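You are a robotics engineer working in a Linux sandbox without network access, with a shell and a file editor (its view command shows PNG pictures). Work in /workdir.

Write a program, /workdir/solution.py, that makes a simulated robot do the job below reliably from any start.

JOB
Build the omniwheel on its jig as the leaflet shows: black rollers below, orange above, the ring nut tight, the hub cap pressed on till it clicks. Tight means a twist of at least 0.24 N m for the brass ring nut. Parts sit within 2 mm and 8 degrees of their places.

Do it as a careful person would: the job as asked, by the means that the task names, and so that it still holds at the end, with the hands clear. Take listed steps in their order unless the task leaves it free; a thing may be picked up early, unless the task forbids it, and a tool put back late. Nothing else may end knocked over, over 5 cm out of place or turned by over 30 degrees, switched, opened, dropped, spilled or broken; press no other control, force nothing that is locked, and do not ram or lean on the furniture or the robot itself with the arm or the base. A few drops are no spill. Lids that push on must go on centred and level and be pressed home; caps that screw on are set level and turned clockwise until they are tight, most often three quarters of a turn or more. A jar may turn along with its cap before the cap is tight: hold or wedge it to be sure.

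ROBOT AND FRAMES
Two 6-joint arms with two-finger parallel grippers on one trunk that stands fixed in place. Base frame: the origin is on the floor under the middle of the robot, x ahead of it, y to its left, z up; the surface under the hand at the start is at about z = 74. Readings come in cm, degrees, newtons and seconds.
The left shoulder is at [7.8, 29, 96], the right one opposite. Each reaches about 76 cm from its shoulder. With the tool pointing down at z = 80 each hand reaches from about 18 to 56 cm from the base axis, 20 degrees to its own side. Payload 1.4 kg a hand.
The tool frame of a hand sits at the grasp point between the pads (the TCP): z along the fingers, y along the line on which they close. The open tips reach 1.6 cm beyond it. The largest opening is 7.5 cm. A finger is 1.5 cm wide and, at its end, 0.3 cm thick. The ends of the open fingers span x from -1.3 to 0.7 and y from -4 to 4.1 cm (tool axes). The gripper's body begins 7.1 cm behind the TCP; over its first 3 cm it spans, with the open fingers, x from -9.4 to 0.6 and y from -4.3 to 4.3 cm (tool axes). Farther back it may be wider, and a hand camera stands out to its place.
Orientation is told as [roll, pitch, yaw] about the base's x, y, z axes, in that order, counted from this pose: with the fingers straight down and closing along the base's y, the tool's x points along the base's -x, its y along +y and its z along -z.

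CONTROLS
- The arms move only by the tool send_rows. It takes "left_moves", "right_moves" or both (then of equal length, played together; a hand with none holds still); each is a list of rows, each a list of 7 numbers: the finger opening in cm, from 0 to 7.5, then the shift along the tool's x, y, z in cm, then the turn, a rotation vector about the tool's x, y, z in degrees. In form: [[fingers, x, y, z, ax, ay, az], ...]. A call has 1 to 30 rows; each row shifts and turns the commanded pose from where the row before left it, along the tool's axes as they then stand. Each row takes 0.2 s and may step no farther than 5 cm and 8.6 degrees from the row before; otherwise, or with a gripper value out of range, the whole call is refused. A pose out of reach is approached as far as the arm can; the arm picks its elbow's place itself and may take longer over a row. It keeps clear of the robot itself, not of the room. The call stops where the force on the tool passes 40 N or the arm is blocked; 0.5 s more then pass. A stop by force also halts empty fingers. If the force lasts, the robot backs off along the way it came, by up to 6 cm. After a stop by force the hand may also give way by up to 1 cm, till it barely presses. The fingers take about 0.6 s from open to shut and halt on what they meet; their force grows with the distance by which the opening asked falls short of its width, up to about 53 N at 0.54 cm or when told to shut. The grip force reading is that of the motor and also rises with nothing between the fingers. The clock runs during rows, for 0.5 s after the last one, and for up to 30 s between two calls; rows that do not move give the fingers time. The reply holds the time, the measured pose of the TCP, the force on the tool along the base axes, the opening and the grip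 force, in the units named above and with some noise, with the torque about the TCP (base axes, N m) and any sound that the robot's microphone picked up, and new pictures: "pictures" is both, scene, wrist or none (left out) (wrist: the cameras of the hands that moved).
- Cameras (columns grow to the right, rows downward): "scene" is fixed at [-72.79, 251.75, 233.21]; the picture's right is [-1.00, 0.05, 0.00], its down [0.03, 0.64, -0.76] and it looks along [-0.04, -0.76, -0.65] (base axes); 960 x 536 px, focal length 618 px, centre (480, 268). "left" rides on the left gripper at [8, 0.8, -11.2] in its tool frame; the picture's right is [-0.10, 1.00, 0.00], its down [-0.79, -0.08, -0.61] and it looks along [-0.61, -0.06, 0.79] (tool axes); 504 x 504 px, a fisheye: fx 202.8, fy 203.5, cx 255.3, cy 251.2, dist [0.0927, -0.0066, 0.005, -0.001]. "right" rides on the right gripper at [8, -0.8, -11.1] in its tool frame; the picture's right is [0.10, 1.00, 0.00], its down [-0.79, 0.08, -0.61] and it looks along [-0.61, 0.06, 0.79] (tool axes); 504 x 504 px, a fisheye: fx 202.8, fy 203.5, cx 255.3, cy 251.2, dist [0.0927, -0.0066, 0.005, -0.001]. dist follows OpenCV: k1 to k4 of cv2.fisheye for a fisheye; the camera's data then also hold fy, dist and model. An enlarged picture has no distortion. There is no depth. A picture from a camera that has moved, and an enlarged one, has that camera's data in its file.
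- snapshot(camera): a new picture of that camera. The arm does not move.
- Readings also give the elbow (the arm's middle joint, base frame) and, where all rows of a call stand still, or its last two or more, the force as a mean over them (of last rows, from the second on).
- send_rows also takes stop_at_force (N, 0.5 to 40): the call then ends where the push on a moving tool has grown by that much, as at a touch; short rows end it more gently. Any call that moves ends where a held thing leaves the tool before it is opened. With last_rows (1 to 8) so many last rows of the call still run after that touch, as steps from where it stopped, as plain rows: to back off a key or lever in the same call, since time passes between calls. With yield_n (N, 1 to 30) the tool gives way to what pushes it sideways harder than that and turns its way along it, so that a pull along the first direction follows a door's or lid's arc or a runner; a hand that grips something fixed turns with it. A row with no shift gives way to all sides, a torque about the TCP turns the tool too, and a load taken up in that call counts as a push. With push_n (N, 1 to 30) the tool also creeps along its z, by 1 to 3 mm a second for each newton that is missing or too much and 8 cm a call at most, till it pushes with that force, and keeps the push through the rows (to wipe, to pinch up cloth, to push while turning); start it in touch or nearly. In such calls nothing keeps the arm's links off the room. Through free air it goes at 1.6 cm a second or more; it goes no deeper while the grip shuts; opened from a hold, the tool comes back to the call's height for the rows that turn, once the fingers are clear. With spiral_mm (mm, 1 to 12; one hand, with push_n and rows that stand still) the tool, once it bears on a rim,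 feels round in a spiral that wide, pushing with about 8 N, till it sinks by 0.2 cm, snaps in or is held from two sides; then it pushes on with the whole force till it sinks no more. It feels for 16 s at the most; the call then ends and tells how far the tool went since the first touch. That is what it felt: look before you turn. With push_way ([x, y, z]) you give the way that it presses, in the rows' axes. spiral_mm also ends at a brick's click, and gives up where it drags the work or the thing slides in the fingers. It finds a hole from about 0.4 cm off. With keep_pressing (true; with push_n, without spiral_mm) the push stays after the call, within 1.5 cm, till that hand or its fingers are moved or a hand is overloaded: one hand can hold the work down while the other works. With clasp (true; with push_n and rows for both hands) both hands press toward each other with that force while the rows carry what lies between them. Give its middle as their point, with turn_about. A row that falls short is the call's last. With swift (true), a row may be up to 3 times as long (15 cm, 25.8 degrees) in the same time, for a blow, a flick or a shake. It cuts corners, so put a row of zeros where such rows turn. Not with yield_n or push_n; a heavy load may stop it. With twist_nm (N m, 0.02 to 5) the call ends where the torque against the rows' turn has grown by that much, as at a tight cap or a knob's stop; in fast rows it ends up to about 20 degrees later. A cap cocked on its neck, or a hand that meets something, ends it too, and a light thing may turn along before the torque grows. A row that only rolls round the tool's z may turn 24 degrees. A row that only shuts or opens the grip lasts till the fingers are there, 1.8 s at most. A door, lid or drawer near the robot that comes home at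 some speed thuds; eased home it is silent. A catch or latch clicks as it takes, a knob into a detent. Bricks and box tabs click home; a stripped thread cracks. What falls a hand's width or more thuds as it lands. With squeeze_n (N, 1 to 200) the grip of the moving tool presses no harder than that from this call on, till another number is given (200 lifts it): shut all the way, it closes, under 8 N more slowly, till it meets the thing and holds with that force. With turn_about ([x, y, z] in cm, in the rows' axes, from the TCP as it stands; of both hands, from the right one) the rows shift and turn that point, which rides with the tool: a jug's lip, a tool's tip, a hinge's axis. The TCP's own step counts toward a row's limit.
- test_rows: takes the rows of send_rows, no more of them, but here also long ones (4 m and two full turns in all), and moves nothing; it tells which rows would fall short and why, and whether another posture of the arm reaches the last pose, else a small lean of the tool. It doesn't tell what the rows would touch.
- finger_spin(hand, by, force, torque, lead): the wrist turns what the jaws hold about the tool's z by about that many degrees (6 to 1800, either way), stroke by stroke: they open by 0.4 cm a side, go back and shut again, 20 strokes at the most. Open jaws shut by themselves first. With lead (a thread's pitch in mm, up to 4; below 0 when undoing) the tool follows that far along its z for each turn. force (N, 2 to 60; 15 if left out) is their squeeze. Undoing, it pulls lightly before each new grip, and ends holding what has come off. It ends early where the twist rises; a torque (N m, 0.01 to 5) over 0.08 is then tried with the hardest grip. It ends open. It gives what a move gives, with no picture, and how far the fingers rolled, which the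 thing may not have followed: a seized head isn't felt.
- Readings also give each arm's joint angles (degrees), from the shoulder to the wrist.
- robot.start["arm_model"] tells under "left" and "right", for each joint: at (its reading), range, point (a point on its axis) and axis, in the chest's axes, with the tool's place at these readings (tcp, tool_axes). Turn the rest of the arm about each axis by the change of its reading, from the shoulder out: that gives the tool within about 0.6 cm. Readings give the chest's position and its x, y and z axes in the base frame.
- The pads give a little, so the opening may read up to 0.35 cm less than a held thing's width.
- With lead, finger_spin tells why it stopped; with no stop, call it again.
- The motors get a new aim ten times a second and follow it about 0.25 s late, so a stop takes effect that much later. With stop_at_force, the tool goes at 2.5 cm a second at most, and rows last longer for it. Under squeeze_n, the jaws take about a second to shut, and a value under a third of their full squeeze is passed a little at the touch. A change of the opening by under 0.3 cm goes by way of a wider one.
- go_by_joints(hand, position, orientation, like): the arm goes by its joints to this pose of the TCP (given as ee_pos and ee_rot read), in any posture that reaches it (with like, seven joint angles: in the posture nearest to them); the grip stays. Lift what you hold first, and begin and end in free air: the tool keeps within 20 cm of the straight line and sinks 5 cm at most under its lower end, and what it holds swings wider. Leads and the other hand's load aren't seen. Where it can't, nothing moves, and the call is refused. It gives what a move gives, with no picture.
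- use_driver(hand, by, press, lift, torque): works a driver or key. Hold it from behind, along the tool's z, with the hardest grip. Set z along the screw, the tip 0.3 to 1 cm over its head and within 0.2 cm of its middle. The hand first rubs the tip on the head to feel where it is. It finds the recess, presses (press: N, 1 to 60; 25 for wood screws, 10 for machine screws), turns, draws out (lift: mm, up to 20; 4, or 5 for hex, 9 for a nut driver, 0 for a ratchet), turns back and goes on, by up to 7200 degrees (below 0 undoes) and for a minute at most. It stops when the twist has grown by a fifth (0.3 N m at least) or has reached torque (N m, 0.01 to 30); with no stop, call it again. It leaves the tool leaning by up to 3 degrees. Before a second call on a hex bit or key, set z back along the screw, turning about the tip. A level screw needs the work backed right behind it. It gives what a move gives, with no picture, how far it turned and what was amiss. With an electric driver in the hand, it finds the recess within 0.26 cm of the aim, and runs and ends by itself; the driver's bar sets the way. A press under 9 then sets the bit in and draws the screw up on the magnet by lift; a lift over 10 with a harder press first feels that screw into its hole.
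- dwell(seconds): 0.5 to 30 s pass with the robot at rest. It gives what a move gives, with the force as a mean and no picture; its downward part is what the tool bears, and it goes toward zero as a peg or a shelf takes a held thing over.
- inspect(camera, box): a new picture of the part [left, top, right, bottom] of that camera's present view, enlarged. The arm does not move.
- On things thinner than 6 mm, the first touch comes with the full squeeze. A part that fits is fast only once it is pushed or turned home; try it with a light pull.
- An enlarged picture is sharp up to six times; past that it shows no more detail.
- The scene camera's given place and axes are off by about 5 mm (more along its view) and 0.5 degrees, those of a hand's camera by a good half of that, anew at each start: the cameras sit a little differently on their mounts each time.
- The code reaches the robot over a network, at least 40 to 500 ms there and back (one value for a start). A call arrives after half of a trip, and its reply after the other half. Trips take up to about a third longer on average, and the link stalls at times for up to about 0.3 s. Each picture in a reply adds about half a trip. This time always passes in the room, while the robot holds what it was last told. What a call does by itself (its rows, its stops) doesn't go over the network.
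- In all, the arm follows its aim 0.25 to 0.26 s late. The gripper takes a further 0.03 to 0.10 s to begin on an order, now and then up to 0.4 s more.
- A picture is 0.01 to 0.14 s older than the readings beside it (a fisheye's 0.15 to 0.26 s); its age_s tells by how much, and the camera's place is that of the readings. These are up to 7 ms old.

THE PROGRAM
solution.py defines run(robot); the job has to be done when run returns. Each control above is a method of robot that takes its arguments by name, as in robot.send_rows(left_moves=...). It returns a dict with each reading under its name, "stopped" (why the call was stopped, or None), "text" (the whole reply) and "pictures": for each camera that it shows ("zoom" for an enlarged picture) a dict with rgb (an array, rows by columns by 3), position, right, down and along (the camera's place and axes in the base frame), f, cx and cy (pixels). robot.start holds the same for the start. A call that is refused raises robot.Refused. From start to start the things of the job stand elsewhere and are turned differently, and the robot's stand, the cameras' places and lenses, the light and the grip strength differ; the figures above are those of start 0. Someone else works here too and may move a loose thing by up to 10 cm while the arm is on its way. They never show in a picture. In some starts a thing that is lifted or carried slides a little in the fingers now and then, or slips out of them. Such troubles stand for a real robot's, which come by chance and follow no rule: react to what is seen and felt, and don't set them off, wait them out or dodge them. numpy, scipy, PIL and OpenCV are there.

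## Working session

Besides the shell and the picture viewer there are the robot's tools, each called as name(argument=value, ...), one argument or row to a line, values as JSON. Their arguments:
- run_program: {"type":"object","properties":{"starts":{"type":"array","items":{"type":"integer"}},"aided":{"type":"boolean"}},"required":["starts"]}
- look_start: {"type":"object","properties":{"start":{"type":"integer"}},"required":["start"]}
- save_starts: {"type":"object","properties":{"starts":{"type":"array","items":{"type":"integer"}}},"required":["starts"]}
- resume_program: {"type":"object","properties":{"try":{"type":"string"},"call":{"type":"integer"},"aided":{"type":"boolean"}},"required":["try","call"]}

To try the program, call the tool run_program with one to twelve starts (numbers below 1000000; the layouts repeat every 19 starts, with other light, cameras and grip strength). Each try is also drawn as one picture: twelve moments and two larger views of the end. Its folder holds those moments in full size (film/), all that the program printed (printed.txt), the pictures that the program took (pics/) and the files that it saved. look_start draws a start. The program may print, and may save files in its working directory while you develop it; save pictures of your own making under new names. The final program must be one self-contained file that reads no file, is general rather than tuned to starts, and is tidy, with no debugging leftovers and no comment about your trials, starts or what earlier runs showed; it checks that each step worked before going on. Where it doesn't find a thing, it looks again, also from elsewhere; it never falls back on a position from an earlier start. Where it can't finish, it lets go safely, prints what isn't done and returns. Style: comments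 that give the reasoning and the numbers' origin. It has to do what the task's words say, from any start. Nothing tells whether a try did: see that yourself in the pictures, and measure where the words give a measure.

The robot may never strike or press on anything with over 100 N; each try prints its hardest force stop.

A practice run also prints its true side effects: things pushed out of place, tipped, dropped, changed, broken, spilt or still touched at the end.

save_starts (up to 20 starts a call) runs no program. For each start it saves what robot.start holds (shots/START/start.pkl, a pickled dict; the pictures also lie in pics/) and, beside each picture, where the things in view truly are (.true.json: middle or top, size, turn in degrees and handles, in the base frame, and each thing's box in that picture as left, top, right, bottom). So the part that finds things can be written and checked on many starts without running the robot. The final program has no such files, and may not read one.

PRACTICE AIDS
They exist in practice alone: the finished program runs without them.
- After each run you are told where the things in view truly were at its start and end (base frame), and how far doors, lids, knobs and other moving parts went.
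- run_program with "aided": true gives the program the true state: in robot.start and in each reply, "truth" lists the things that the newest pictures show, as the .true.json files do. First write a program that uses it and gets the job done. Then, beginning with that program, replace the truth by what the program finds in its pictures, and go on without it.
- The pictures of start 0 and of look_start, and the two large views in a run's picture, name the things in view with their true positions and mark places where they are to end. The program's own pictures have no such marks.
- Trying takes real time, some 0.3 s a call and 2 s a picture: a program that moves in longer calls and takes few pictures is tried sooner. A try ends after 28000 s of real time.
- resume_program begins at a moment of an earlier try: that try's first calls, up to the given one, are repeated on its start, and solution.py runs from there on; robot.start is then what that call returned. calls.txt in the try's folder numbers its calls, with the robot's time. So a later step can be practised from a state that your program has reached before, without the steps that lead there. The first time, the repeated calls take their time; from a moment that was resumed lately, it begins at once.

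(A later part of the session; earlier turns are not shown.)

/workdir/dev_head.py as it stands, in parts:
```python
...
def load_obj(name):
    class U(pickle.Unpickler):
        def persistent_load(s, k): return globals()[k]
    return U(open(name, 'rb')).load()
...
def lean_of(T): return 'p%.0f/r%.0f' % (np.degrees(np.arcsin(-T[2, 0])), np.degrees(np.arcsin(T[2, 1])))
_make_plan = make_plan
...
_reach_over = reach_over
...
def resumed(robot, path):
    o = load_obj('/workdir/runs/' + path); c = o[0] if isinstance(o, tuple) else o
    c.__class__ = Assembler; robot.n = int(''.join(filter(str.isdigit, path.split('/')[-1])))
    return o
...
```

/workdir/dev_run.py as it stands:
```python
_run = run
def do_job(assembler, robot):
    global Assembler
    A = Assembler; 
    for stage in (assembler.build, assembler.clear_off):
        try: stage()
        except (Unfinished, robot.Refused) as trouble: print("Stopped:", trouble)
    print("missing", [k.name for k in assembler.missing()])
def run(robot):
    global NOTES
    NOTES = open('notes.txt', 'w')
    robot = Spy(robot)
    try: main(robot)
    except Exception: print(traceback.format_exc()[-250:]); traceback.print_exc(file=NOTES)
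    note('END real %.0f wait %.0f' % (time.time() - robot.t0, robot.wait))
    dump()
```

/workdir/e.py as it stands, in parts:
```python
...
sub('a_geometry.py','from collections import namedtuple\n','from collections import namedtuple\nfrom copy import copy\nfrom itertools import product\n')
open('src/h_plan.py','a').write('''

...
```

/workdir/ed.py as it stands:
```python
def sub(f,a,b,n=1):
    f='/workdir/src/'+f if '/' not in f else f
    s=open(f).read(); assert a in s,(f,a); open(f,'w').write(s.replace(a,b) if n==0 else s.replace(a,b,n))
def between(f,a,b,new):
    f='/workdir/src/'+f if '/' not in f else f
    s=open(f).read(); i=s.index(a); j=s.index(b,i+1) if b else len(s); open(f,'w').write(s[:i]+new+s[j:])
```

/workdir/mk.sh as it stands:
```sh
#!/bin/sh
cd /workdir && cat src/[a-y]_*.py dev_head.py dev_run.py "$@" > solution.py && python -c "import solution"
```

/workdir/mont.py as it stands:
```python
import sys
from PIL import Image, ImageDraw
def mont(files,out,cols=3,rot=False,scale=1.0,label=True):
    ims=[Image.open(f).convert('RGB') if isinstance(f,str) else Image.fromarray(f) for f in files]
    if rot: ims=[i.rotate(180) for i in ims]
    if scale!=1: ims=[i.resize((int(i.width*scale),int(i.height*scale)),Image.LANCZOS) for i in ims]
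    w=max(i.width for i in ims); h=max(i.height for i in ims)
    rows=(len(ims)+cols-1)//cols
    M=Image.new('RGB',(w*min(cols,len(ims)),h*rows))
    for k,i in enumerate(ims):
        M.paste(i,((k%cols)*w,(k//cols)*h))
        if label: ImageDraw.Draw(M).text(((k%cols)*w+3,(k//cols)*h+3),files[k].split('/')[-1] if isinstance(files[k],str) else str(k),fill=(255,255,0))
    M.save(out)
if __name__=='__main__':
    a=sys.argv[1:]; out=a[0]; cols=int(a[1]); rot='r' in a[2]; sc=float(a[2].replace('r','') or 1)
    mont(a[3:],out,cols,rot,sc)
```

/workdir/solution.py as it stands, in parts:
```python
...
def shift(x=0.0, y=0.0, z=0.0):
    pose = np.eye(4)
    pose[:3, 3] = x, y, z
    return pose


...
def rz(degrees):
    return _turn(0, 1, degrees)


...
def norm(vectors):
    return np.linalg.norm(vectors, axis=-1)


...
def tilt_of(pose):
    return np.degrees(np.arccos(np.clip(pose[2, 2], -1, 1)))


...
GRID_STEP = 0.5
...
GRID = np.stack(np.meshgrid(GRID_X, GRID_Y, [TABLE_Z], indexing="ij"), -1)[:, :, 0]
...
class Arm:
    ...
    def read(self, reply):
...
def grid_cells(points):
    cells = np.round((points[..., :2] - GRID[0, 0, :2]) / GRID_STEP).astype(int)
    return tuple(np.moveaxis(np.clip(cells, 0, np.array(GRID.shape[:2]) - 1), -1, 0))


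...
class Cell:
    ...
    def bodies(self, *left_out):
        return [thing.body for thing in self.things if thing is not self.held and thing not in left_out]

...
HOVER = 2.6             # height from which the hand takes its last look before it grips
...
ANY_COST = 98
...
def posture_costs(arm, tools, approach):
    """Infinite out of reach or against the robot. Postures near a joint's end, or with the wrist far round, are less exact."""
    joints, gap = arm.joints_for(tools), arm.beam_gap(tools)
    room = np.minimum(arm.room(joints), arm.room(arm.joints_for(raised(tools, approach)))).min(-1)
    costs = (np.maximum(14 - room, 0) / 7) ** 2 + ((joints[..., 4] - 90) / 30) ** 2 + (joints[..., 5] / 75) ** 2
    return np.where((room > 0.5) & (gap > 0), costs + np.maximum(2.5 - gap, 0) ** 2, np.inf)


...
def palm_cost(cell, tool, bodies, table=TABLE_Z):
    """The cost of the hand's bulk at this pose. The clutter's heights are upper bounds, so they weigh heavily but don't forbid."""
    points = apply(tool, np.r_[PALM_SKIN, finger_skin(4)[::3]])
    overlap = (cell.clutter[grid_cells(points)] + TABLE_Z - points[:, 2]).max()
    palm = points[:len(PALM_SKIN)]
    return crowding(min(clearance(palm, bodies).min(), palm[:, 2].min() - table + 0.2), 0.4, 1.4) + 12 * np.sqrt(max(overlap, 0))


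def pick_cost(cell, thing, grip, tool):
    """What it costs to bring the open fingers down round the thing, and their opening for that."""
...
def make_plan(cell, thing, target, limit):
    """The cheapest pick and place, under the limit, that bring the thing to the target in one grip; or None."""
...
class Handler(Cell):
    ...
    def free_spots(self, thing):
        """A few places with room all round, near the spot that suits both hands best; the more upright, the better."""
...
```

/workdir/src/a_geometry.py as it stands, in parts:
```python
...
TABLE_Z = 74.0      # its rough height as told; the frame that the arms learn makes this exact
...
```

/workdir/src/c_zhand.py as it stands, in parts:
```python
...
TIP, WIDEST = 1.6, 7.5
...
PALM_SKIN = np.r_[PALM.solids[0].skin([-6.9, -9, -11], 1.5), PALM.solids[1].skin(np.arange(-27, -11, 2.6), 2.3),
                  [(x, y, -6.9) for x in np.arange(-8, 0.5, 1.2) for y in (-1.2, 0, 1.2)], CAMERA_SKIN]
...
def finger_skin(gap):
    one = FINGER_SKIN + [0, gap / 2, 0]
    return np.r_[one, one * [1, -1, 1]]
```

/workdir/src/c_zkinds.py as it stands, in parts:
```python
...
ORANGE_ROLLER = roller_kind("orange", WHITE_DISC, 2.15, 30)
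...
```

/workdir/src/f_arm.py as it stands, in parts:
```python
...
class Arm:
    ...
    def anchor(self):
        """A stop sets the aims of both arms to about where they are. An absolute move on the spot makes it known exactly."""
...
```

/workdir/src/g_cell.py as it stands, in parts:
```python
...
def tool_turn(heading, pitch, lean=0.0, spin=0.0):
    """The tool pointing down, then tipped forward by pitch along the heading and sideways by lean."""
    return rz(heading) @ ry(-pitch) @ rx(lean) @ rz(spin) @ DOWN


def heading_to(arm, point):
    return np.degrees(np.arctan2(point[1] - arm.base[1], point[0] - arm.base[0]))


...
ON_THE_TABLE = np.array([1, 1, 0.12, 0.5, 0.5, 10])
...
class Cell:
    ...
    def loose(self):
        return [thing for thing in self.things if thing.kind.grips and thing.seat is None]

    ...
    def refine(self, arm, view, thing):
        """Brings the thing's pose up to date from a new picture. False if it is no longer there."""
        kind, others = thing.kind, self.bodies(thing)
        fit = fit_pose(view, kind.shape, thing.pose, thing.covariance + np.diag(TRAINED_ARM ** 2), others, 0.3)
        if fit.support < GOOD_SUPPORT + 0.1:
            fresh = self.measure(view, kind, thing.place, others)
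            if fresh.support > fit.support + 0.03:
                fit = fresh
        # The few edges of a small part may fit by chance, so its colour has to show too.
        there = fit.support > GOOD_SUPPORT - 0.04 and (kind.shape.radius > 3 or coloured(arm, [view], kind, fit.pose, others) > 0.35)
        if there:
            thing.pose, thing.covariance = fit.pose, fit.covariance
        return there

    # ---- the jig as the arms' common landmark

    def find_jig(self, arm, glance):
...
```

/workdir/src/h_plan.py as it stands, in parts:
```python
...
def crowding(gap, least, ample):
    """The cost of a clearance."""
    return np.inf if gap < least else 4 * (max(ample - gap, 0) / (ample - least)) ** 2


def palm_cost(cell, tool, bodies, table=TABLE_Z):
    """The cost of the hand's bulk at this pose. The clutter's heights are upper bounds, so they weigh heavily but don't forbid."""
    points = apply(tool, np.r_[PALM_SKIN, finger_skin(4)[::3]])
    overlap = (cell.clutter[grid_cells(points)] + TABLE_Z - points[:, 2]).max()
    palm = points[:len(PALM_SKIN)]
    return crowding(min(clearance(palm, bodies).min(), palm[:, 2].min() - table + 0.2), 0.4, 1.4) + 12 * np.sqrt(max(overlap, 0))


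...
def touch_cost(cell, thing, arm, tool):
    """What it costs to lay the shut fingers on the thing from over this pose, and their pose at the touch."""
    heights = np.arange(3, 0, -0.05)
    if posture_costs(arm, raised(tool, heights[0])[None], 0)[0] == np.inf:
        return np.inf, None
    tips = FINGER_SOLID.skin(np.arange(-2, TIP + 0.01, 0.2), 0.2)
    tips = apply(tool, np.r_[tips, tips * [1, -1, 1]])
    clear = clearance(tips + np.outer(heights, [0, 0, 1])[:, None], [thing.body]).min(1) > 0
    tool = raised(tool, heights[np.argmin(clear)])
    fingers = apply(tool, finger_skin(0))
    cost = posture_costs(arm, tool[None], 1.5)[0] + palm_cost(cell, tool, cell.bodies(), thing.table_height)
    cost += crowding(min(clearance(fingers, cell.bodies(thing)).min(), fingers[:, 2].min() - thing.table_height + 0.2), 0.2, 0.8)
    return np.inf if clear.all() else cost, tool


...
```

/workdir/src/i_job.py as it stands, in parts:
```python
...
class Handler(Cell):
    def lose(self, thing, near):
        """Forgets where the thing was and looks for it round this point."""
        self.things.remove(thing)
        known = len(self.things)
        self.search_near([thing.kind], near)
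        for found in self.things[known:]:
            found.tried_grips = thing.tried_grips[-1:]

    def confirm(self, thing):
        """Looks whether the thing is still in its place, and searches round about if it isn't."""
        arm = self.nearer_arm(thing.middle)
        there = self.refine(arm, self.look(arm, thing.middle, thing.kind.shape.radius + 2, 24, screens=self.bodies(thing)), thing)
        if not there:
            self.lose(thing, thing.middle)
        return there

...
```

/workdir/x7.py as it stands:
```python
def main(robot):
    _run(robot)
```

```bash
cd /workdir && cat src/f_arm.py
```

```text
# ---------------------------------------------------------------- the arms

# Joint ranges and link lengths are those of the robot's arm model. The elbow's range begins where it is straight,
# and that of the first joint ends where the arm would meet the trunk.
JOINT_RANGE = np.array([[-148, 70], [-88, 118], [13.8, 175], [-88, 88], [2, 178], [-118, 118]])
UPPER_ARM, FOREARM, FOREARM_RISE, WRIST_LINK = 26.4, 24.5, 6.0, 7.4
FULL_SPAN = UPPER_ARM + np.hypot(FOREARM, FOREARM_RISE)
WRIST_TO_TOOL = ry(90) @ shift(4.4, 0, 16.63)
BEAM_FRONT, BEAM_TOP = 15, 90       # of the beam that carries the shoulders, as the scene picture shows it
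# Rough masses (link, kg, centre): they only have to tell how a joint's load changes with the posture.
LINK_MASSES = [(1, 1.3, [0, 0, 13]), (2, 0.9, [12, 0, 5]), (3, 0.45, [5, 0, 5]), (4, 0.35, [2, 0, 0]),
               (5, 0.7, [8, 0, -0.7])]
SOFTNESS = np.degrees(1 / np.array([80, 80, 80, 10, 10, 10]))    # degrees per N m, from the torque readings
FRICTION_LAG = np.array([0.2, 0.55, 0.25, 0.27, 0.33, 0.3])       # degrees by which a joint stops short of its aim
BASE_PLAY = 0.14    # the first joint carries no weight, so it trails its motor by this many degrees
# The arm's errors: base pose (6), joint offsets (6), give in degrees per N m (6), pose of the hand on the wrist (6).
# The usual values and their spread come from pictures of a fixed object taken in many postures.
USUAL_ERRORS = np.r_[0, 0, 0.35, 0, -0.95, 0,  0, 0.95, 0, 0, 0, 0,
                     0, 0.03, 0, 0.55, 1.1, 0,  0.05, 0, 0.05, -0.13, -0.38, 0]
ERROR_SPREAD = np.r_[3, 3, 0.25, 0.25, 0.25, 4,  0.01, 0.45, 0.35, 0.3, 3, 3,
                     0.01, 0.03, 0.05, 0.2, 0.3, 0.15,  0.06, 0.03, 0.06, 0.1, 0.1, 0.05]
# Each degree of offset in the wrist's pitch comes with this shift of the whole arm, which takes most of it back.
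TRIM = np.array([0.365, 0, -0.12])
PITCH_ERROR = 4 * np.r_[TRIM, np.eye(21)[6]]
ERROR_PRIOR = np.linalg.inv(np.diag(ERROR_SPREAD ** 2) + np.outer(PITCH_ERROR, PITCH_ERROR))


def link_frames(side, joints):
    """The frames after each joint, and the tool's. side: 1 left, -1 right."""
    frames = [shift(6, 30 * side, 96) @ rz(-side * joints[0])]
    for link in (shift(2) @ ry(joints[1]), shift(z=UPPER_ARM) @ ry(joints[2] - 90),
                 shift(FOREARM, 0, FOREARM_RISE) @ ry(joints[3]), shift(WRIST_LINK) @ rz(side * (joints[4] - 90)),
                 rx(-side * joints[5]), WRIST_TO_TOOL):
        frames.append(frames[-1] @ link)
    return np.array(frames)


def joint_axes(side, frames):
    return frames[range(6), :3, [2, 1, 1, 1, 2, 0]] * np.array([-side, 1, 1, 1, side, -side])[:, None]


def joint_loads(side, joints):
    frames = link_frames(side, joints)
    moments = np.zeros((6, 3))
    for link, mass, centre in LINK_MASSES:
        levers = apply(frames[link], centre) - frames[:link + 1, :3, 3]
        moments[:link + 1, :2] += 0.0981 * mass * levers[:, 1::-1] * [-1, 1]
    return (moments * joint_axes(side, frames)).sum(1)


def least_slack(trim):
    """The elbow takes up the arm's trim r. With the span u short of full, that costs r^2 / 4u of reach,
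    so stretching any further than this gains nothing."""
    return 0.6 * norm(trim) + 0.1


def solve_joints(side, tools, trim=None):
    """The inverse of link_frames for one or many tool poses. Out of reach, the arm comes out stretched."""
    wrist = tools @ inv(WRIST_TO_TOOL)
    x, y, z = np.moveaxis(wrist[..., :3, 3] - [6, 30 * side, 96], -1, 0)
    heading = np.arctan2(y, x)
    c, s = np.cos(heading)[..., None], np.sin(heading)[..., None]
    ahead, aside = c * wrist[..., 0, :] + s * wrist[..., 1, :], c * wrist[..., 1, :] - s * wrist[..., 0, :]
    dip = np.arctan2(-wrist[..., 2, 0], ahead[..., 0])
    swing, roll = np.arcsin(np.clip(aside[..., 0], -1, 1)), np.arctan2(-aside[..., 2], aside[..., 1])
    out, up = np.hypot(x, y) - 2 - WRIST_LINK * np.cos(dip), z + WRIST_LINK * np.sin(dip)
    span, forearm = np.hypot(out, up), np.hypot(FOREARM, FOREARM_RISE)
    if trim is not None:
        slack, along = FULL_SPAN - span, (out * np.cos(heading) * trim[0] + up * trim[2]) / span
        span = FULL_SPAN - np.maximum((slack + np.sqrt(np.maximum(slack ** 2 - along ** 2, 0))) / 2, least_slack(trim))

    def corner(a, b, opposite):
        return np.arccos(np.clip((a ** 2 + b ** 2 - opposite ** 2) / (2 * a * b), -1, 1))

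    shoulder = np.arctan2(out, up) - corner(span, UPPER_ARM, forearm)
    elbow = np.pi - corner(UPPER_ARM, forearm, span) + np.arctan2(FOREARM_RISE, FOREARM)
    return np.degrees(np.stack([-side * heading, shoulder, elbow, dip + np.pi / 2 - shoulder - elbow,
                                np.pi / 2 + side * swing, -side * roll], -1))


def camera_pose(picture):
    pose = shift(*picture["position"])
    pose[:3, :3] = Rotation.from_matrix(np.c_[picture["right"], picture["down"], picture["along"]]).as_matrix()
    return pose


class Arm:
    """One arm. Poses are true ones, as far as the arm has learnt its errors; joints are the motors' readings."""

    def __init__(self, robot, name):
        self.robot, self.name, self.side = robot, name, 1 if name == "left" else -1
        self.base = np.array([6, 30 * self.side, 96])
        self.errors, self.sightings = USUAL_ERRORS.copy(), []
        self.joints, self.play, self.opening, self.burden, self.mat = None, 0.0, WIDEST, 0.0, None
        self.read(robot.start)
        self.lens = robot.start["pictures"][name]
        self.aim = self.told_pose       # the commanded pose, from which the next row counts
        self.adrift = False             # whether that pose is known only roughly
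        self.told_mount = inv(self.told_pose) @ camera_pose(self.lens)
        self.mount = self.told_mount

    # ---- where the tool is

    def read(self, reply):
        # The joint angles give the finer orientation, the tool's reading the finer position.
        told = link_frames(self.side, np.delete(reply[self.name + "_joint angles"], 2))[-1]
        told[:3, 3] = reply[self.name + "_ee_pos"]
        self.pass_through(solve_joints(self.side, told))
        self.gap = reply[self.name + "_finger_gap"]
        self.torque = np.array(reply[self.name + "_ft_torque"])
        return reply

    def pass_through(self, joints):
        if self.joints is not None:
            self.play = np.clip(self.play + self.joints[0] - joints[0], -BASE_PLAY, BASE_PLAY)
        self.joints = joints

    def _ends(self):
        base = shift(*self.base)
        return nudged(base, self.errors[:6]) @ inv(base), nudged(np.eye(4), self.errors[18:])

    def _bend(self, loads):
        return self.errors[6:12] + self.errors[12:18] * loads

    @property
    def trim(self):
        return USUAL_ERRORS[:3] + TRIM * self.errors[9]

    def _stretch(self, frames):
        """The direction from shoulder to wrist, the trim along it, and how far the span is short of full."""
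        span = frames[3, :3, 3] - frames[1, :3, 3]
        return unit(span), self.trim @ unit(span), max(FULL_SPAN - norm(span), 0.8 * least_slack(self.trim))

    def true_frames(self, joints, play=0.0):
        base, hand = self._ends()
        bend = self._bend(joint_loads(self.side, joints)) + [play, 0, 0, 0, 0, 0]
        frames = base @ link_frames(self.side, joints + bend)
        direction, along, slack = self._stretch(frames)
        frames[3:, :3, 3] -= direction * along ** 2 / (4 * slack)
        frames[-1] = frames[-1] @ hand
        return frames

    @property
    def told_pose(self):
        return link_frames(self.side, self.joints)[-1]

    @property
    def pose(self):
        return self.true_frames(self.joints, self.play)[-1]

    def joints_for(self, tools):
        """The joint readings that bring the tool to this pose, as far as their ranges allow.
        Many poses share one estimate of the give, and their joints may lie out of range."""
        base, hand = self._ends()
        bent = solve_joints(self.side, inv(base) @ tools @ inv(hand), self.trim)
        joints = bent - self._bend(np.array([0, 10, 5.5, 0.8, 0, 0]))
        return np.clip(bent - self._bend(joint_loads(self.side, joints)), *JOINT_RANGE.T) if joints.ndim == 1 else joints

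    def attained(self, tool):
        """Where the tool gets to when it is sent to this pose."""
        return self.true_frames(self.joints_for(tool))[-1]

    def room(self, joints):
        """Degrees from each joint to the nearer end of its range."""
        low = JOINT_RANGE[:, 0] + np.eye(6)[2] * (2 * np.degrees(np.arccos(1 - least_slack(self.trim) / FULL_SPAN)) + 1)
        return np.minimum(joints - low, JOINT_RANGE[:, 1] - joints)

    def beam_gap(self, tools):
        """How far the hand's camera, which stands out toward the robot, stays off the shoulders' beam."""
        points = placed(inv(self._ends()[0]) @ tools, CAMERA_SKIN)
        return np.maximum(points[..., 0] - BEAM_FRONT, points[..., 2] - BEAM_TOP).min(-1)

    def learn(self, seen, true, weights=np.ones(6)):
        """Refits the errors, given that what this arm sees at one pose truly has the other."""
        others = [s for s in self.sightings if np.abs(s[0] - self.joints).max() > 5 or (s[-1] != weights).any()]
        self.sightings = others + [(self.joints, self.play, inv(self.pose) @ seen, true, weights)]
        for _ in range(4 if len(self.sightings) < 10 else 1):
            matrix, vector = ERROR_PRIOR, ERROR_PRIOR @ (USUAL_ERRORS - self.errors)
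            for joints, play, in_tool, goal, weight in self.sightings:
                frames = self.true_frames(joints, play)
                there, tool_axes = frames[-1] @ in_tool, frames[-1, :3, :3].T

                def turns(axes, pivots):
                    return np.c_[np.radians(np.cross(axes, there[:3, 3] - pivots)), axes]

                by_joint = turns(joint_axes(self.side, frames), frames[:6, :3, 3])
                slopes = np.vstack([np.eye(3, 6), turns(np.eye(3), self.base), by_joint,
                                    by_joint * joint_loads(self.side, joints)[:, None],
                                    tool_axes @ np.eye(3, 6), turns(tool_axes, frames[-1, :3, 3])])
                # What the model leaves unexplained is about 0.7 mm and 0.2 degrees; far more counts for less.
                miss, scale = difference(there, goal), weight / np.repeat([0.07, 0.2], 3)
                scale = scale ** 2 / np.sqrt(1 + (norm(miss * scale) / 5) ** 2)
                matrix, vector = matrix + slopes * scale @ slopes.T, vector + slopes * scale @ miss
            self.errors = self.errors + np.linalg.solve(matrix, vector)

    # ---- pictures

    def _view(self, picture):
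        self.pass_through(solve_joints(self.side, camera_pose(picture) @ inv(self.told_mount)))
        tool = self.pose
        return View(picture, tool @ self.mount, hand_bodies(tool, self.gap))

    def glance(self):
        glance = Glance(self._view(self.robot.snapshot(camera=self.name)["pictures"][self.name]))
        self.mat = glance.mat
        return glance

    @property
    def camera(self):
        tool = self.pose
        return Camera(self.lens, tool @ self.mount, hand_bodies(tool, self.gap))

    def sees(self, centre, radius, within, clear=0.9):
        """Whether this ball is near enough, this much clear of the hand, and seen from well above."""
        camera = self.camera
        pixels = camera.pixels(camera.facing(centre, np.r_[circle(radius), circle(radius / 3)]))
        sight = centre - camera.pose[:3, 3]
        if norm(sight) > within or unit(sight)[2] > -0.6 or not camera.shows(pixels).all():
            return False
        return open_sight(camera)[tuple(pixels.astype(int).T[::-1])].mean() > clear

    def zoom(self, *balls):
        """An enlarged picture of these balls, each a centre and a radius."""
        camera = self.camera
        pixels = camera.pixels(np.vstack([camera.facing(centre, circle(radius)) for centre, radius in balls]))
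        half = np.clip(np.ptp(pixels, axis=0).max() / 2, camera.size[0] / 12, 150)     # sharp up to six times
        middle = np.clip((pixels.min(0) + pixels.max(0)) / 2, half, camera.size - half)
        box = [int(v) for v in (*(middle - half), *(middle + half))]
        return self._view(self.robot.inspect(camera=self.name, box=box)["pictures"]["zoom"])

    def find_mount(self):
        """The camera sits a little off its told place; the open fingers in its picture tell how."""
        picture = self.robot.inspect(camera=self.name, box=[140, 140, 370, 370])["pictures"]["zoom"]
        view = View(picture, self.told_mount, [(PALM, np.eye(4))])
        fit = best_of(fit_pose(view, OPEN_FINGERS, np.eye(4), [0.5] * 6, reach=reach) for reach in (0.25, 0.5, 0.9))
        if fit.support > 0.55:
            self.mount = inv(fit.pose) @ self.told_mount
        return fit.support > 0.55

    # ---- moves

    def send(self, aims, **options):
        """Plays a row for each of these aims. Rows count to two decimals, so the aim is kept track of in the same way."""
        rows = []
        for aim in aims:
            step = np.round(difference(np.eye(4), inv(self.aim) @ aim), 2)
            self.aim = self.aim @ nudged(np.eye(4), step)
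            rows.append([round(float(self.opening), 2), *step.tolist()])
        fell_short = False
        for first in range(0, len(rows), 30):
            reply = self.read(self.robot.send_rows(**{self.name + "_moves": rows[first:first + 30]}, **options))
            fell_short |= "out of reach" in reply["text"]
            if reply["stopped"]:
                break
        if reply["stopped"] or fell_short:
            self.aim, self.adrift = self.told_pose, True
        return reply

    def anchor(self):
        """A stop sets the aims of both arms to about where they are. An absolute move on the spot makes it known exactly."""
        pose = self.told_pose
        angles = Rotation.from_matrix((pose @ DOWN)[:3, :3]).as_euler("xyz", degrees=True)
        with suppress(self.robot.Refused):
            reply = self.read(self.robot.go_by_joints(hand=self.name, position=pose[:3, 3].tolist(), orientation=angles.tolist(),
                                                      like=np.insert(self.joints, 2, 0).tolist()))
            self.aim, self.adrift = pose, bool(reply["stopped"])

    def _steps_along(self, postures):
        tools = [link_frames(self.side, joints)[-1] for joints in postures]
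        return np.array([difference(np.eye(4), inv(a) @ b) for a, b in zip(tools, tools[1:])])

    def _paced(self, path, stride, swing):
        """Postures along the path, one for each row."""
        fine = np.vstack([path[:1]] + [np.linspace(a, b, int(np.abs(b - a).max() / 3) + 2)[1:] for a, b in zip(path, path[1:])])
        steps = self._steps_along(fine)
        # The angle by which the elbow takes up the trim changes by 1 degree a row at most, however fast the arm goes.
        stretches = [self._stretch(link_frames(self.side, joints)) for joints in fine]
        taken_up = np.degrees([along * np.sqrt(2 / (FULL_SPAN * slack)) for _, along, slack in stretches])
        effort = np.r_[0, np.cumsum(np.max([norm(steps[:, :3]) / stride, norm(steps[:, 3:]) / swing, np.abs(np.diff(taken_up)) / 0.9,
                                            np.abs(np.diff(fine, axis=0)).max(1) / 12], axis=0))]
        marks = np.linspace(0, effort[-1], int(effort[-1]) + 2)
        return np.stack([np.interp(marks, effort, column) for column in fine.T], 1)

    def strain(self, joints, lift):
        """How far beyond these joints the aim has to lie for the tool to push up by so many newtons."""
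        frames = link_frames(self.side, joints)
        levers = np.cross(joint_axes(self.side, frames), apply(frames[-1], [0, 0, 1]) - frames[:6, :3, 3])[:, 2] / 100
        return (SOFTNESS + self.errors[12:18]) * levers * lift

    def follow(self, *legs, stride=3.5, swing=8.2, press=0.0, lead=0.0, **options):
        """Goes through each leg's joint readings in rows of at most stride cm and swing degrees, with a row of rest
        between the legs. press: the downward force. lead: how far the aim runs ahead of the joints, till the last row."""
        postures = [solve_joints(self.side, self.aim)]
        for leg in legs:
            leg = [joints + lead + self.strain(joints, self.burden - press) for joints in leg]
            postures += list(self._paced(np.r_[postures[-1:], np.clip(leg, *JOINT_RANGE.T)], stride, swing))
        if np.any(lead):
            postures += [postures[-1], postures[-1] - lead]
        for joints in postures:
            if abs(joints[0] - postures[-1][0]) > 4 * BASE_PLAY:
                self.pass_through(joints)
        return self.send([link_frames(self.side, joints)[-1] for joints in postures[2:]], **options)

    def line(self, start, goal):
        """Joint readings along the straight way between two poses."""
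        way = difference(start, goal)
        count = int(max(norm(way[:3]) / 0.8, norm(way[3:]) / 4)) + 1
        return [self.joints_for(nudged(start, way * (k + 1) / count)) for k in range(count)]

    def glide(self, goal, stride=0.6, **options):
        """A short straight move, with the aim ahead of each joint by as much as friction holds it back."""
        path = np.array(self.line(self.pose, goal))
        # The first motor has to cross its play to move the arm; once the arm is there, it rests in the middle of it.
        path[:, 0] += 0.8 * np.clip(3 * (path[-1, 0] - self.joints[0] - self.play), -BASE_PLAY, BASE_PLAY)
        return self.follow(path, stride=stride, lead=FRICTION_LAG * np.tanh((path[-1] - self.joints) / 0.22), **options)

    def settle(self, goal, tolerance=0.07, stride=0.6):
        """Brings the tool to a pose in free air and tells how far off it ends. Each move scatters by about 1 mm, so it may take a few."""
        if norm(difference(goal, self.attained(goal))[:3]) > 0.5:
            return np.inf       # out of reach, so it would stray into whatever stands near
        for _ in range(7):
            miss = difference(goal, self.pose)
            if norm(miss[:2]) < tolerance and abs(miss[2]) < 0.14 and norm(miss[3:]) < 0.8:
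                break
            self.glide(goal, stride)
            if self.pose[2, 3] > goal[2, 3] + 0.6:      # something holds it up
                break
        return norm(difference(goal, self.pose)[:3])

    def set_fingers(self, opening, **options):
        self.opening = min(opening, WIDEST)
        return self.send([self.aim] * 2, **options)
```

```bash
cd /workdir && cp solution.py old/final_056.py && ./mk.sh x7.py
```

```text
(no output)
```

run_program(
  starts=[241],
  aided=false,
)

```text
start 241: the program ran to its end; ended at 1788 s after 836 calls; force stops 0; side effects: none; picture: runs/057_start241/film.png
truly, at the start (base frame, cm): wheel hub middle [36.8, 13.4, 78.2], turned -46.0 degrees; grey lower disc middle [61.7, 38.0, 74.6], turned -160.0 degrees; white middle disc middle [59.5, 16.0, 75.1], turned 5.0 degrees; blue top disc middle [60.4, -3.3, 75.3], turned -81.0 degrees; black barrel roller middle [30.1, 15.2, 75.0], turned 131.0 degrees; black barrel roller middle [40.0, 22.3, 75.0], turned 101.0 degrees; black barrel roller middle [44.4, 19.6, 75.0], turned -86.0 degrees; black barrel roller middle [38.6, 27.7, 75.0], turned 27.0 degrees; black barrel roller middle [39.1, -2.0, 75.0], turned 83.0 degrees; black barrel roller middle [80.6, 30.2, 75.0], turned 126.0 degrees; orange barrel roller middle [69.3, 7.4, 75.0], turned -131.0 degrees; orange barrel roller middle [41.4, 5.9, 75.0], turned -80.0 degrees; orange barrel roller middle [47.9, -14.1, 76.0], turned -44.0 degrees; orange barrel roller middle [39.3, -19.8, 75.0], turned -78.0 degrees; orange barrel roller middle [38.2, -7.6, 75.0], turned -67.0 degrees; brass ring nut middle [38.6, 6.7, 74.4], turned -22.0 degrees
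truly, at the end (base frame, cm): grey lower disc middle [48.0, 10.0, 77.7], turned -153.0 degrees; white middle disc middle [48.0, 10.0, 79.5], turned -33.0 degrees; blue top disc middle [48.0, 10.0, 81.8], turned -33.0 degrees; black barrel roller middle [44.7, 12.2, 78.2], turned -123.0 degrees; black barrel roller middle [48.3, 14.0, 78.2], turned 177.0 degrees; black barrel roller middle [47.8, 6.0, 78.2], turned -2.0 degrees; black barrel roller middle [44.5, 8.2, 78.2], turned -63.0 degrees; black barrel roller middle [51.6, 11.8, 78.2], turned 117.0 degrees; orange barrel roller middle [49.8, 6.4, 80.4], turned -153.0 degrees; orange barrel roller middle [44.1, 10.1, 80.4], turned -93.0 degrees; orange barrel roller middle [50.2, 13.3, 80.4], turned 146.0 degrees; orange barrel roller middle [52.0, 9.7, 80.4], turned 87.0 degrees; orange barrel roller middle [45.9, 6.7, 80.4], turned 147.0 degrees; orange barrel roller middle [46.2, 13.5, 80.4], turned 27.0 degrees; brass ring nut middle [48.0, 10.0, 83.5], turned -38.0 degrees; red hub cap middle [48.0, 10.0, 84.9], turned -73.0 degrees
The omniwheel is built: all parts sit, the ring nut is tight and the hub cap is on.
```

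```bash
cd /workdir; tail -1 runs/057_start241/notes.txt; ls -l --time-style=full-iso runs/057_start241/state*.pkl | awk '{print $7,$9}' | sed -n '1p;5p;10p;20p;$p'; grep -n "PLAN orange\|REACH\|nopick\|SLIPPED" runs/057_start241/notes.txt | cut -c1-200; uptime; ps aux --sort=-%cpu | head -5 | cut -c1-150
```

```text
[836 1787] END real 1795 wait 1533
08:50:12.629158237 runs/057_start241/state076.pkl
08:52:35.412143447 runs/057_start241/state171.pkl
08:55:15.495567862 runs/057_start241/state267.pkl
09:01:31.887403396 runs/057_start241/state470.pkl
09:18:17.653215529 runs/057_start241/state835.pkl
268:[249 458] REACH black roller [81.32 29.54 75.1 ] axis -55.24 ('left', np.float64(72.0), 1.1)
281:[258 479] REACH black roller [80.76 29.47 75.22] axis -62.52 ('left', np.float64(68.99999999999999), 1.5)
296:[269 503] REACH black roller [79.66 29.08 75.15] axis -71.86 ('left', np.float64(65.99999999999999), 2.0)
309:[278 525] REACH black roller [77.98 28.83 75.18] axis -81.67 ('left', np.float64(65.99999999999999), 2.0)
330:[297 566] !nopick
333:[299 570] REACH black roller [76.85 28.73 75.27] axis -85.84 ('left', np.float64(68.99999999999999), 2.0)
424:[366 704] PLAN orange roller [41.45  6.25 75.08] left w 3.2 open 4.7 drop 0.73 p30/r-0 p-0/r0 seat 2 [-4.    0.12  6.32] 1.0s
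457:[394 766] PLAN orange roller [37.99 -7.22 75.12] left w 2.0 open 3.5 drop 0.3 p11/r0 p8/r-36 seat 1 [-1.97  3.48  6.32] 1.3s
489:[423 829] PLAN orange roller [ 38.82 -19.47  75.19] right w 2.0 open 3.5 drop 0.34 p-0/r-6 p-0/r30 seat 3 [-2.   -3.47  6.32] 1.0s
523:[449 886] PLAN orange roller [ 47.63 -13.99  76.1 ] right w 3.2 open 4.7 drop 0.9 p-0/r2 p36/r0 seat 0 [2.01 3.46 6.32] 0.7s
549:[472 937] PLAN orange roller [70.65 -0.99 75.16] NONE 0.2s
550:[472 937] PLAN orange roller [70.65 -0.99 75.16] left w 1.94 open 2.94 drop 0.0 p37/r36 p47/r-12 seat 1 [-15.29 -15.71   1.  ] 0.5s
565:[493 989] PLAN orange roller [33.29 -5.74 75.15] left w 2.0 open 3.5 drop 0.37 p9/r0 p9/r-30 seat 0 [2.08 3.42 6.32] 1.2s
593:[514 1038] PLAN orange roller [69.34  6.92 75.11] NONE 0.2s
594:[514 1038] PLAN orange roller [69.34  6.92 75.11] left w 2.0 open 2.6 drop 0.0 p30/r-30 p35/r-6 seat 1 [-15.29 -15.71   1.  ] 0.5s
610:[534 1082] PLAN orange roller [33.26 -5.49 75.29] right w 2.0 open 3.5 drop 0.38 p20/r6 p17/r30 seat 4 [ 1.92 -3.51  6.32] 1.3s
652:[565 1147] PLAN orange roller [36.04 -0.21 75.25] left w 2.0 open 3.5 drop 0.82 p28/r0 p28/r-6 seat 5 [ 4.   -0.12  6.32] 0.6s
693:[597 1212] PLAN orange roller [52.19 10.13 80.89] left w 2.0 open 3.5 drop 0.5 p-1/r-0 p20/r0 seat 5 [ 4.   -0.12  6.32] 1.6s
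 09:19:58 up 20:32,  0 users,  load average: 0.43, 0.20, 0.40
USER       PID %CPU %MEM    VSZ   RSS TTY      STAT START   TIME COMMAND
root      6601  0.9  0.0      0     0 ?        I    Dec22   7:34 [kdamond.0]
root         1  0.7  0.3  70300 15976 ?        S<Ll Dec22   8:40 /process_api --firecracker-init --addr 0.0.0.0:2024 --max-ws-buffer-size 32768 --bloc
root     21018  0.1  0.0      0     0 ?        I    09:19   0:00 [kworker/1:0-events]
```

```bash
cd /workdir && cat lib.py | head -30; cat > t1.py <<'E'
from solution import *
import solution as S
c, thing, target = load_obj('runs/057_start241/plan514.pkl')
thing.pose = shift(73.05, 11.1, 75.12) @ rz(164)
arm = c.arms[0]
print('dist', norm((thing.middle-arm.base)[:2]), 'trim', arm.trim)
i,j = grid_cells(thing.middle)
print(GRID[i,j], GRID_STEP)
print(c.clutter[i-16:i+8:2, j-8:j+9:2])
for grip in thing.kind.grips:
    tools = thing.pose @ thing.kind.turns @ grip.tool
    rough = posture_costs(arm, tools, HOVER)
    k = np.argmin(rough)
    if rough[k] < np.inf: print(grip.width, grip.cost, grip.tool[:3,3], round(180-tilt_of(grip.tool)), round(rough[k],1), pick_cost(c, thing, grip, tools[k]), palm_cost(c, tools[k], c.bodies()))
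print(make_plan(c, thing, c.free_spots(thing), ANY_COST))
print(S._reach_over(c, thing))
E
python t1.py
cat > t2.py <<'E'
import glob,re,numpy as np,collections
st=collections.defaultdict(lambda:[0,0])
for f in sorted(glob.glob('runs/0[45]*/notes.txt')):
    L=open(f).read().split('\n')
    for n,l in enumerate(L):
        m=re.search(r'PLAN \w+ roller \[\s*(\S+)\s+(\S+)\s+\S+\s*\] (left|right) w (\S+) open \S+ drop \S+ (\S+)',l)
        if not m: continue
        d=np.hypot(float(m[1])-6,float(m[2])-(30 if m[3]=='left' else -30))
        for k in L[n+1:n+40]:
            if 'PLAN' in k: break
            g=re.search(r'fingers 0 -> (\S+)',k)
            if g:
                ok=-0.4<float(g[1])-float(m[4])<0.25
                key=(m[4], 0 if d<55 else 55 if d<62 else 62 if d<67 else 67)
                st[key][0]+=1; st[key][1]+=not ok
                if not ok: print(f,l[:12],round(d,1),m[4],m[5],g[1])
                break
for k in sorted(st): print(k,st[k])
E
python t2.py
```

```text
import glob, glob as _g, pickle, time, sys, os, json, re
for _f in sorted(_g.glob('/workdir/src/[a-y]_*.py'))+['/workdir/dev_head.py']: exec(compile(open(_f).read(),_f,'exec'))
from mont import mont
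np.set_printoptions(precision=2,suppress=True,linewidth=220)
class R0: start=pickle.load(open('/workdir/shots/0/start.pkl','rb'))
def truth(layout):
    out={}
    for f in _g.glob('/workdir/shots/%d/pics/*.true.json'%layout):
        j=json.load(open(f)); j=j if isinstance(j,list) else next(v for v in j.values() if isinstance(v,list))
        for t in j:
            if 'centre' in t: out[(t['name'],tuple(np.round(t['centre'],1)))]=t.get('yaw',0)
    for f in _g.glob('/workdir/runs/007_start%d/out.pkl'%(layout+19)):
        for c in pickle.load(open(f,'rb')):
            for t in c['truth']: out[(t['name'],tuple(np.round(t['centre'],1)))]=t.get('yaw',0)
    res=[]
    for (n,c),y in out.items():
        if not any(n==m and norm(np.array(c)-d)<.5 for m,d,_ in res): res.append((n,np.array(c),y))
    return res
dist 69.6628487789582 trim [-0.12  0.    0.39]
[73. 11. 74.] 0.5
[[ 0.  0.  0.  0.  0.  0.  0.  0.  0.]
 [ 0.  0.  0.  0.  0.  0.  0.  0.  0.]
 [ 0.  0.  0.  0.  0.  0.  0.  0.  0.]
 [ 0.  0.  0.  0.  0.  0.  0.  0.  0.]
 [ 0.  0.  0.  0.  0.  0.  0.  0.  0.]
 [ 0.  0.  0.  0.  0.  0.  0.  0.  0.]
 [ 0.  0.  0.  0.  0.  0.  0.  0.  0.]
 [ 0.  0.  0.  0.  0.  0.  0.  0.  0.]
 [ 0.  0.  0.  0.  0.  0.  0.  0.  0.]
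 [ 0.  0. 15. 15. 15. 15. 15. 15. 15.]
 [15. 15. 15. 15. 15. 15. 15. 15. 15.]
 [15. 15. 15. 15. 15. 15. 15. 15. 15.]]
2.0 0.0 [-0.74  0.    0.87] 53 0.3 (inf, None) inf
None
None
runs/042_start147/notes.txt [479 889] PL 57.6 3.2 p36/r0 0.0
runs/042_start156/notes.txt [174 285] PL 37.5 2.0 p35/r6 0.03
runs/042_start156/notes.txt [238 390] PL 41.2 3.2 p12/r3 2.67
runs/048_start184/notes.txt [527 1057] P 71.7 1.94 p37/r36 0.0
runs/048_start184/notes.txt [563 1143] P 42.6 3.2 p-6/r-0 2.48
runs/050_start194/notes.txt [239 457] PL 41.2 3.2 p12/r3 2.74
runs/050_start203/notes.txt [450 786] PL 60.7 2.0 p50/r7 2.85
runs/054_start213/notes.txt [330 632] PL 41.1 3.2 p6/r2 2.7
('1.94', 0) [1, 0]
('1.94', 55) [2, 0]
('1.94', 62) [7, 0]
('1.94', 67) [20, 1]
('2.0', 0) [914, 1]
('2.0', 55) [98, 1]
('2.0', 62) [50, 0]
('2.0', 67) [36, 0]
('3.2', 0) [183, 4]
('3.2', 55) [51, 1]
('3.2', 62) [25, 0]
('3.2', 67) [8, 0]
```

```bash
cd /workdir && cat > t1.py <<'E'
from lib import *
c, thing, target = load_obj('runs/057_start241/plan514.pkl')
thing.pose = shift(73.05, 11.1, 75.12) @ rz(164)
arm = c.arms[0]
i,j = grid_cells(thing.middle)
print(c.clutter[i-4:i+5, j-12:j+13].astype(int))
for beyond in (0.8,0.5,0.2,-0.2):
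  for pitch in (45,54,63):
    for spin in (-90,90):
        spot = shift(*thing.middle) @ rz(heading_to(arm, thing.middle)) @ shift(beyond, 0)
        cost, tool = touch_cost(c, thing, arm, spot @ tool_turn(0, pitch, spin=spin) @ shift(z=-TIP))
        print(beyond,pitch,spin,round(cost,1), tool is not None and (round(palm_cost(c,tool,c.bodies()),1), posture_costs(arm,tool[None],1.5)))
E
python t1.py; python3 mont.py m.jpg 2 r1.2 runs/056_start241/pics/628_left.png runs/056_start241/pics/632_zoom.png; grep -h -A3 -i "leaflet" shots/13/pics/*scene.true.json | head -30
```

```text
[[ 0  0  0  0  0  0  0  0  0  0  0  0  0  0  0  0  0  0  0  0  0  0  0  0  0]
 [ 0  0  0  0  0  0  0  0  0  0  0  0  0  0  0  0  0  0  0  0  0  0  0  0  0]
 [ 0  0  0  0  0  0  0  0  0  0  0  0  0  0  0  0  0  0  0  0  0  0  0  0  0]
 [ 0  0  0  0  0  0  0  0  0  0  0  0  0  0  0  0  0  0  0  0  0  0  0  0  0]
 [ 0  0  0  0  0  0  0  0  0  0  0  0  0  0  0  0  0  0  0  0  0  0  0  0  0]
 [ 0  0  0  0  0  0  0  0  0  0  0  0  0  0  0  0  0 15  0 15 15 15 15 15 15]
 [ 0  0  0  0  0  0  0  0 15 15 15 15 15 15 15 15 15 15 15 15 15 15 15 15 15]
 [15 15 15 15 15 15 15 15 15 15 15 15 15 15 15 15 15 15 15 15 15 15 15 15 15]
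 [15 15 15 15 15 15 15 15 15 15 15 15 15 15 15 15 15 15 15 15 15 15 15 15 15]]
0.8 45 -90 42.5 (np.float64(40.4), array([2.12]))
0.8 45 90 41.8 (np.float64(40.4), array([1.46]))
0.8 54 -90 41.4 (np.float64(40.0), array([1.4]))
0.8 54 90 41.3 (np.float64(40.0), array([1.34]))
0.8 63 -90 inf (np.float64(inf), array([1.44]))
0.8 63 90 41.1 (np.float64(39.7), array([1.35]))
0.5 45 -90 41.8 (np.float64(40.3), array([1.53]))
0.5 45 90 41.6 (np.float64(40.3), array([1.33]))
0.5 54 -90 41.3 (np.float64(39.9), array([1.4]))
0.5 54 90 41.3 (np.float64(39.9), array([1.34]))
0.5 63 -90 inf (np.float64(inf), array([1.44]))
0.5 63 90 40.9 (np.float64(39.5), array([1.35]))
0.2 45 -90 41.7 (np.float64(40.3), array([1.38]))
0.2 45 90 41.6 (np.float64(40.3), array([1.33]))
0.2 54 -90 41.3 (np.float64(39.9), array([1.4]))
0.2 54 90 41.3 (np.float64(39.9), array([1.34]))
0.2 63 -90 44.3 (np.float64(42.9), array([1.44]))
0.2 63 90 40.9 (np.float64(39.5), array([1.35]))
-0.2 45 -90 41.7 (np.float64(40.4), array([1.38]))
-0.2 45 90 41.7 (np.float64(40.4), array([1.33]))
-0.2 54 -90 41.3 (np.float64(39.9), array([1.4]))
-0.2 54 90 41.2 (np.float64(39.9), array([1.34]))
-0.2 63 -90 inf (np.float64(inf), array([1.44]))
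-0.2 63 90 40.9 (np.float64(39.5), array([1.35]))
```

View /workdir/m.jpg

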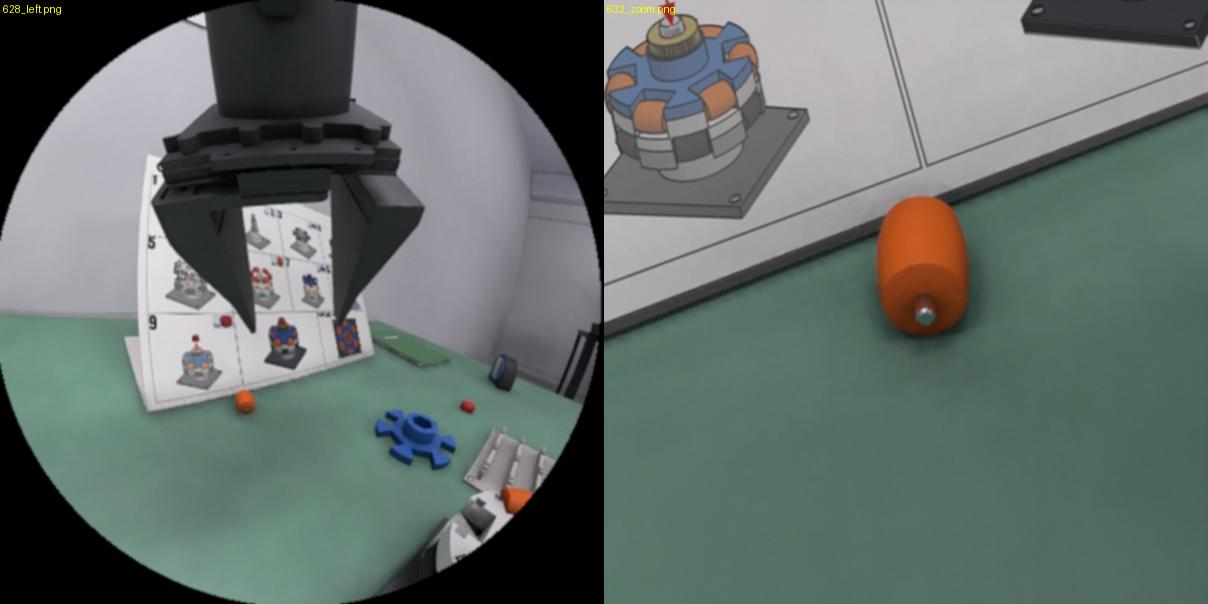

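```bash
cd /workdir && cat > e1.py <<'E'
from ed import *
sub('src/h_plan.py','def palm_cost(cell, tool, bodies, table=TABLE_Z):','def palm_cost(cell, tool, bodies, table=TABLE_Z, opening=4):')
sub('src/h_plan.py','np.r_[PALM_SKIN, finger_skin(4)[::3]]','np.r_[PALM_SKIN, finger_skin(opening)[::3]]')
sub('src/h_plan.py','palm_cost(cell, tool, cell.bodies(), thing.table_height)\n    cost += crowding(min(','palm_cost(cell, tool, cell.bodies(), thing.table_height, opening=0)\n    cost += crowding(min(')
sub('src/i_job.py','''        if not there:
            self.lose(thing, thing.middle)
        return there''','''        if there:
            # The clutter's outline is drawn wide, but it can't reach over a thing that is seen from above.
            self.clutter[norm((GRID - thing.middle)[..., :2]) < 1.3] = 0
        else:
            self.lose(thing, thing.middle)
        return there''')
E
python e1.py; cat > t1.py <<'E'
from lib import *
import copy as cp
c0, thing, target = load_obj('runs/057_start241/plan514.pkl')
base=c0.clutter.copy()
for x,y,yaw in [(73.05,11.1,164),(73.5,11.1,0),(74.1,11,90),(73.7,11,45),(73.7,11,135),(74.3,2,90),(73.8,2,0),(73.8,0,-24),(72,0,-24),(73.8,-6,20)]:
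    c=c0; c.clutter=base.copy()
    thing.pose = shift(x,y,75.12) @ rz(yaw)
    c.clutter[norm((GRID - thing.middle)[..., :2]) < 1.3] = 0
    p=_make_plan(c, thing, c.free_spots(thing), ANY_COST); r=_reach_over(c, thing)
    print(x,y,yaw, p and (p[0].arm.name,p[0].grip.width,p[0].grip.cost,lean_of(p[0].tool),round(palm_cost(c,p[0].tool,c.bodies()),1)), r and (r[0].name, round(180-tilt_of(r[1])), r[2]))
E
python t1.py
cat > xr.py <<'E'
def main(robot):
    global BUDGET
    c = resumed(robot, '057_start241/state565.pkl')
    BUDGET = 565 + 75
    for arm in c.arms:
        arm.read(robot.start); arm.aim = arm.told_pose; arm.opening = arm.gap
    c.working = c.arms[0]; c.working.anchor()
    t = [t for t in c.loose() if t.kind is ORANGE_ROLLER][0]
    t.pose = shift(73.05, 11.1, 75.12) @ rz(164); t.covariance = np.diag(ON_THE_TABLE ** 2); t.laid_ready = False
    t.tried_grips = [t.kind.grips[10]]
    do_job(c, robot)
E
./mk.sh xr.py; ls runs/057_start241/state5*
```

```text
runs/057_start241/state512.pkl
runs/057_start241/state530.pkl
runs/057_start241/state563.pkl
runs/057_start241/state596.pkl
Traceback (most recent call last):
  File "/workdir/t1.py", line 9, in <module>
    p=_make_plan(c, thing, c.free_spots(thing), ANY_COST); r=_reach_over(c, thing)
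      ^^^^^^^^^^
NameError: name '_make_plan' is not defined. Did you mean: 'make_plan'?
```

```bash
cd /workdir && sed -i 's/_make_plan/make_plan/; s/_reach_over/reach_over/' t1.py && python t1.py; sed -i 's/565/563/g' xr.py; ./mk.sh xr.py; python -c "
from lib import *
c=load_obj('runs/057_start241/state563.pkl')
for t in c.things: print(t.kind.name,t.seat,t.middle)
" | grep orange
```

```text
 REACH orange roller [73.05 11.1  75.12] axis -0.26 ('left', np.float64(50.99999999999997), 0.5)
73.05 11.1 164 None ('left', 51, 0.5)
 REACH orange roller [73.5  11.1  75.12] axis 15.64 ('left', np.float64(56.999999999999986), 0.8)
73.5 11.1 0 ('left', 2.0, 12, 'p43/r-24', np.float64(46.9)) ('left', 57, 0.8)
 REACH orange roller [74.1  11.   75.12] axis -74.41 ('left', np.float64(50.99999999999997), 0.5)
74.1 11 90 ('left', 1.94, 30, 'p15/r42', np.float64(42.1)) ('left', 51, 0.5)
 REACH orange roller [73.7  11.   75.12] axis 60.68 ('left', np.float64(50.99999999999997), 0.8)
73.7 11 45 ('left', 1.94, 30, 'p28/r-36', np.float64(42.3)) ('left', 51, 0.8)
 REACH orange roller [73.7  11.   75.12] axis -29.32 ('left', np.float64(50.99999999999997), 0.8)
73.7 11 135 ('left', 2.0, 12, 'p43/r24', np.float64(44.1)) ('left', 51, 0.8)
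 REACH orange roller [74.3   2.   75.12] axis -67.71 ('right', np.float64(65.99999999999999), 0.2)
74.3 2 90 None ('right', 66, 0.2)
 REACH orange roller [73.8   2.   75.12] axis 22.44 ('right', np.float64(65.99999999999999), 0.8)
73.8 2 0 None ('right', 66, 0.8)
 REACH orange roller [73.8   0.   75.12] axis -0.13 ('left', np.float64(68.99999999999999), 0.8)
73.8 0 -24 None ('left', 69, 0.8)
 REACH orange roller [72.    0.   75.12] axis 0.44 ('left', np.float64(63.0), 2.0)
72 0 -24 ('right', 1.94, 30, 'p37/r36', np.float64(2.1)) ('left', 63, 2.0)
 REACH orange roller [73.8  -6.   75.12] axis 0.51 ('right', np.float64(56.999999999999986), 1.1)
73.8 -6 20 None ('right', 57, 1.1)
orange roller None [36.  0. 75.]
orange roller 0 [50.39 13.61 80.32]
orange roller 1 [46.39 13.73 80.32]
orange roller 3 [46.19  6.8  80.32]
orange roller 2 [44.29 10.32 80.32]
orange roller 4 [50.19  6.69 80.32]
```

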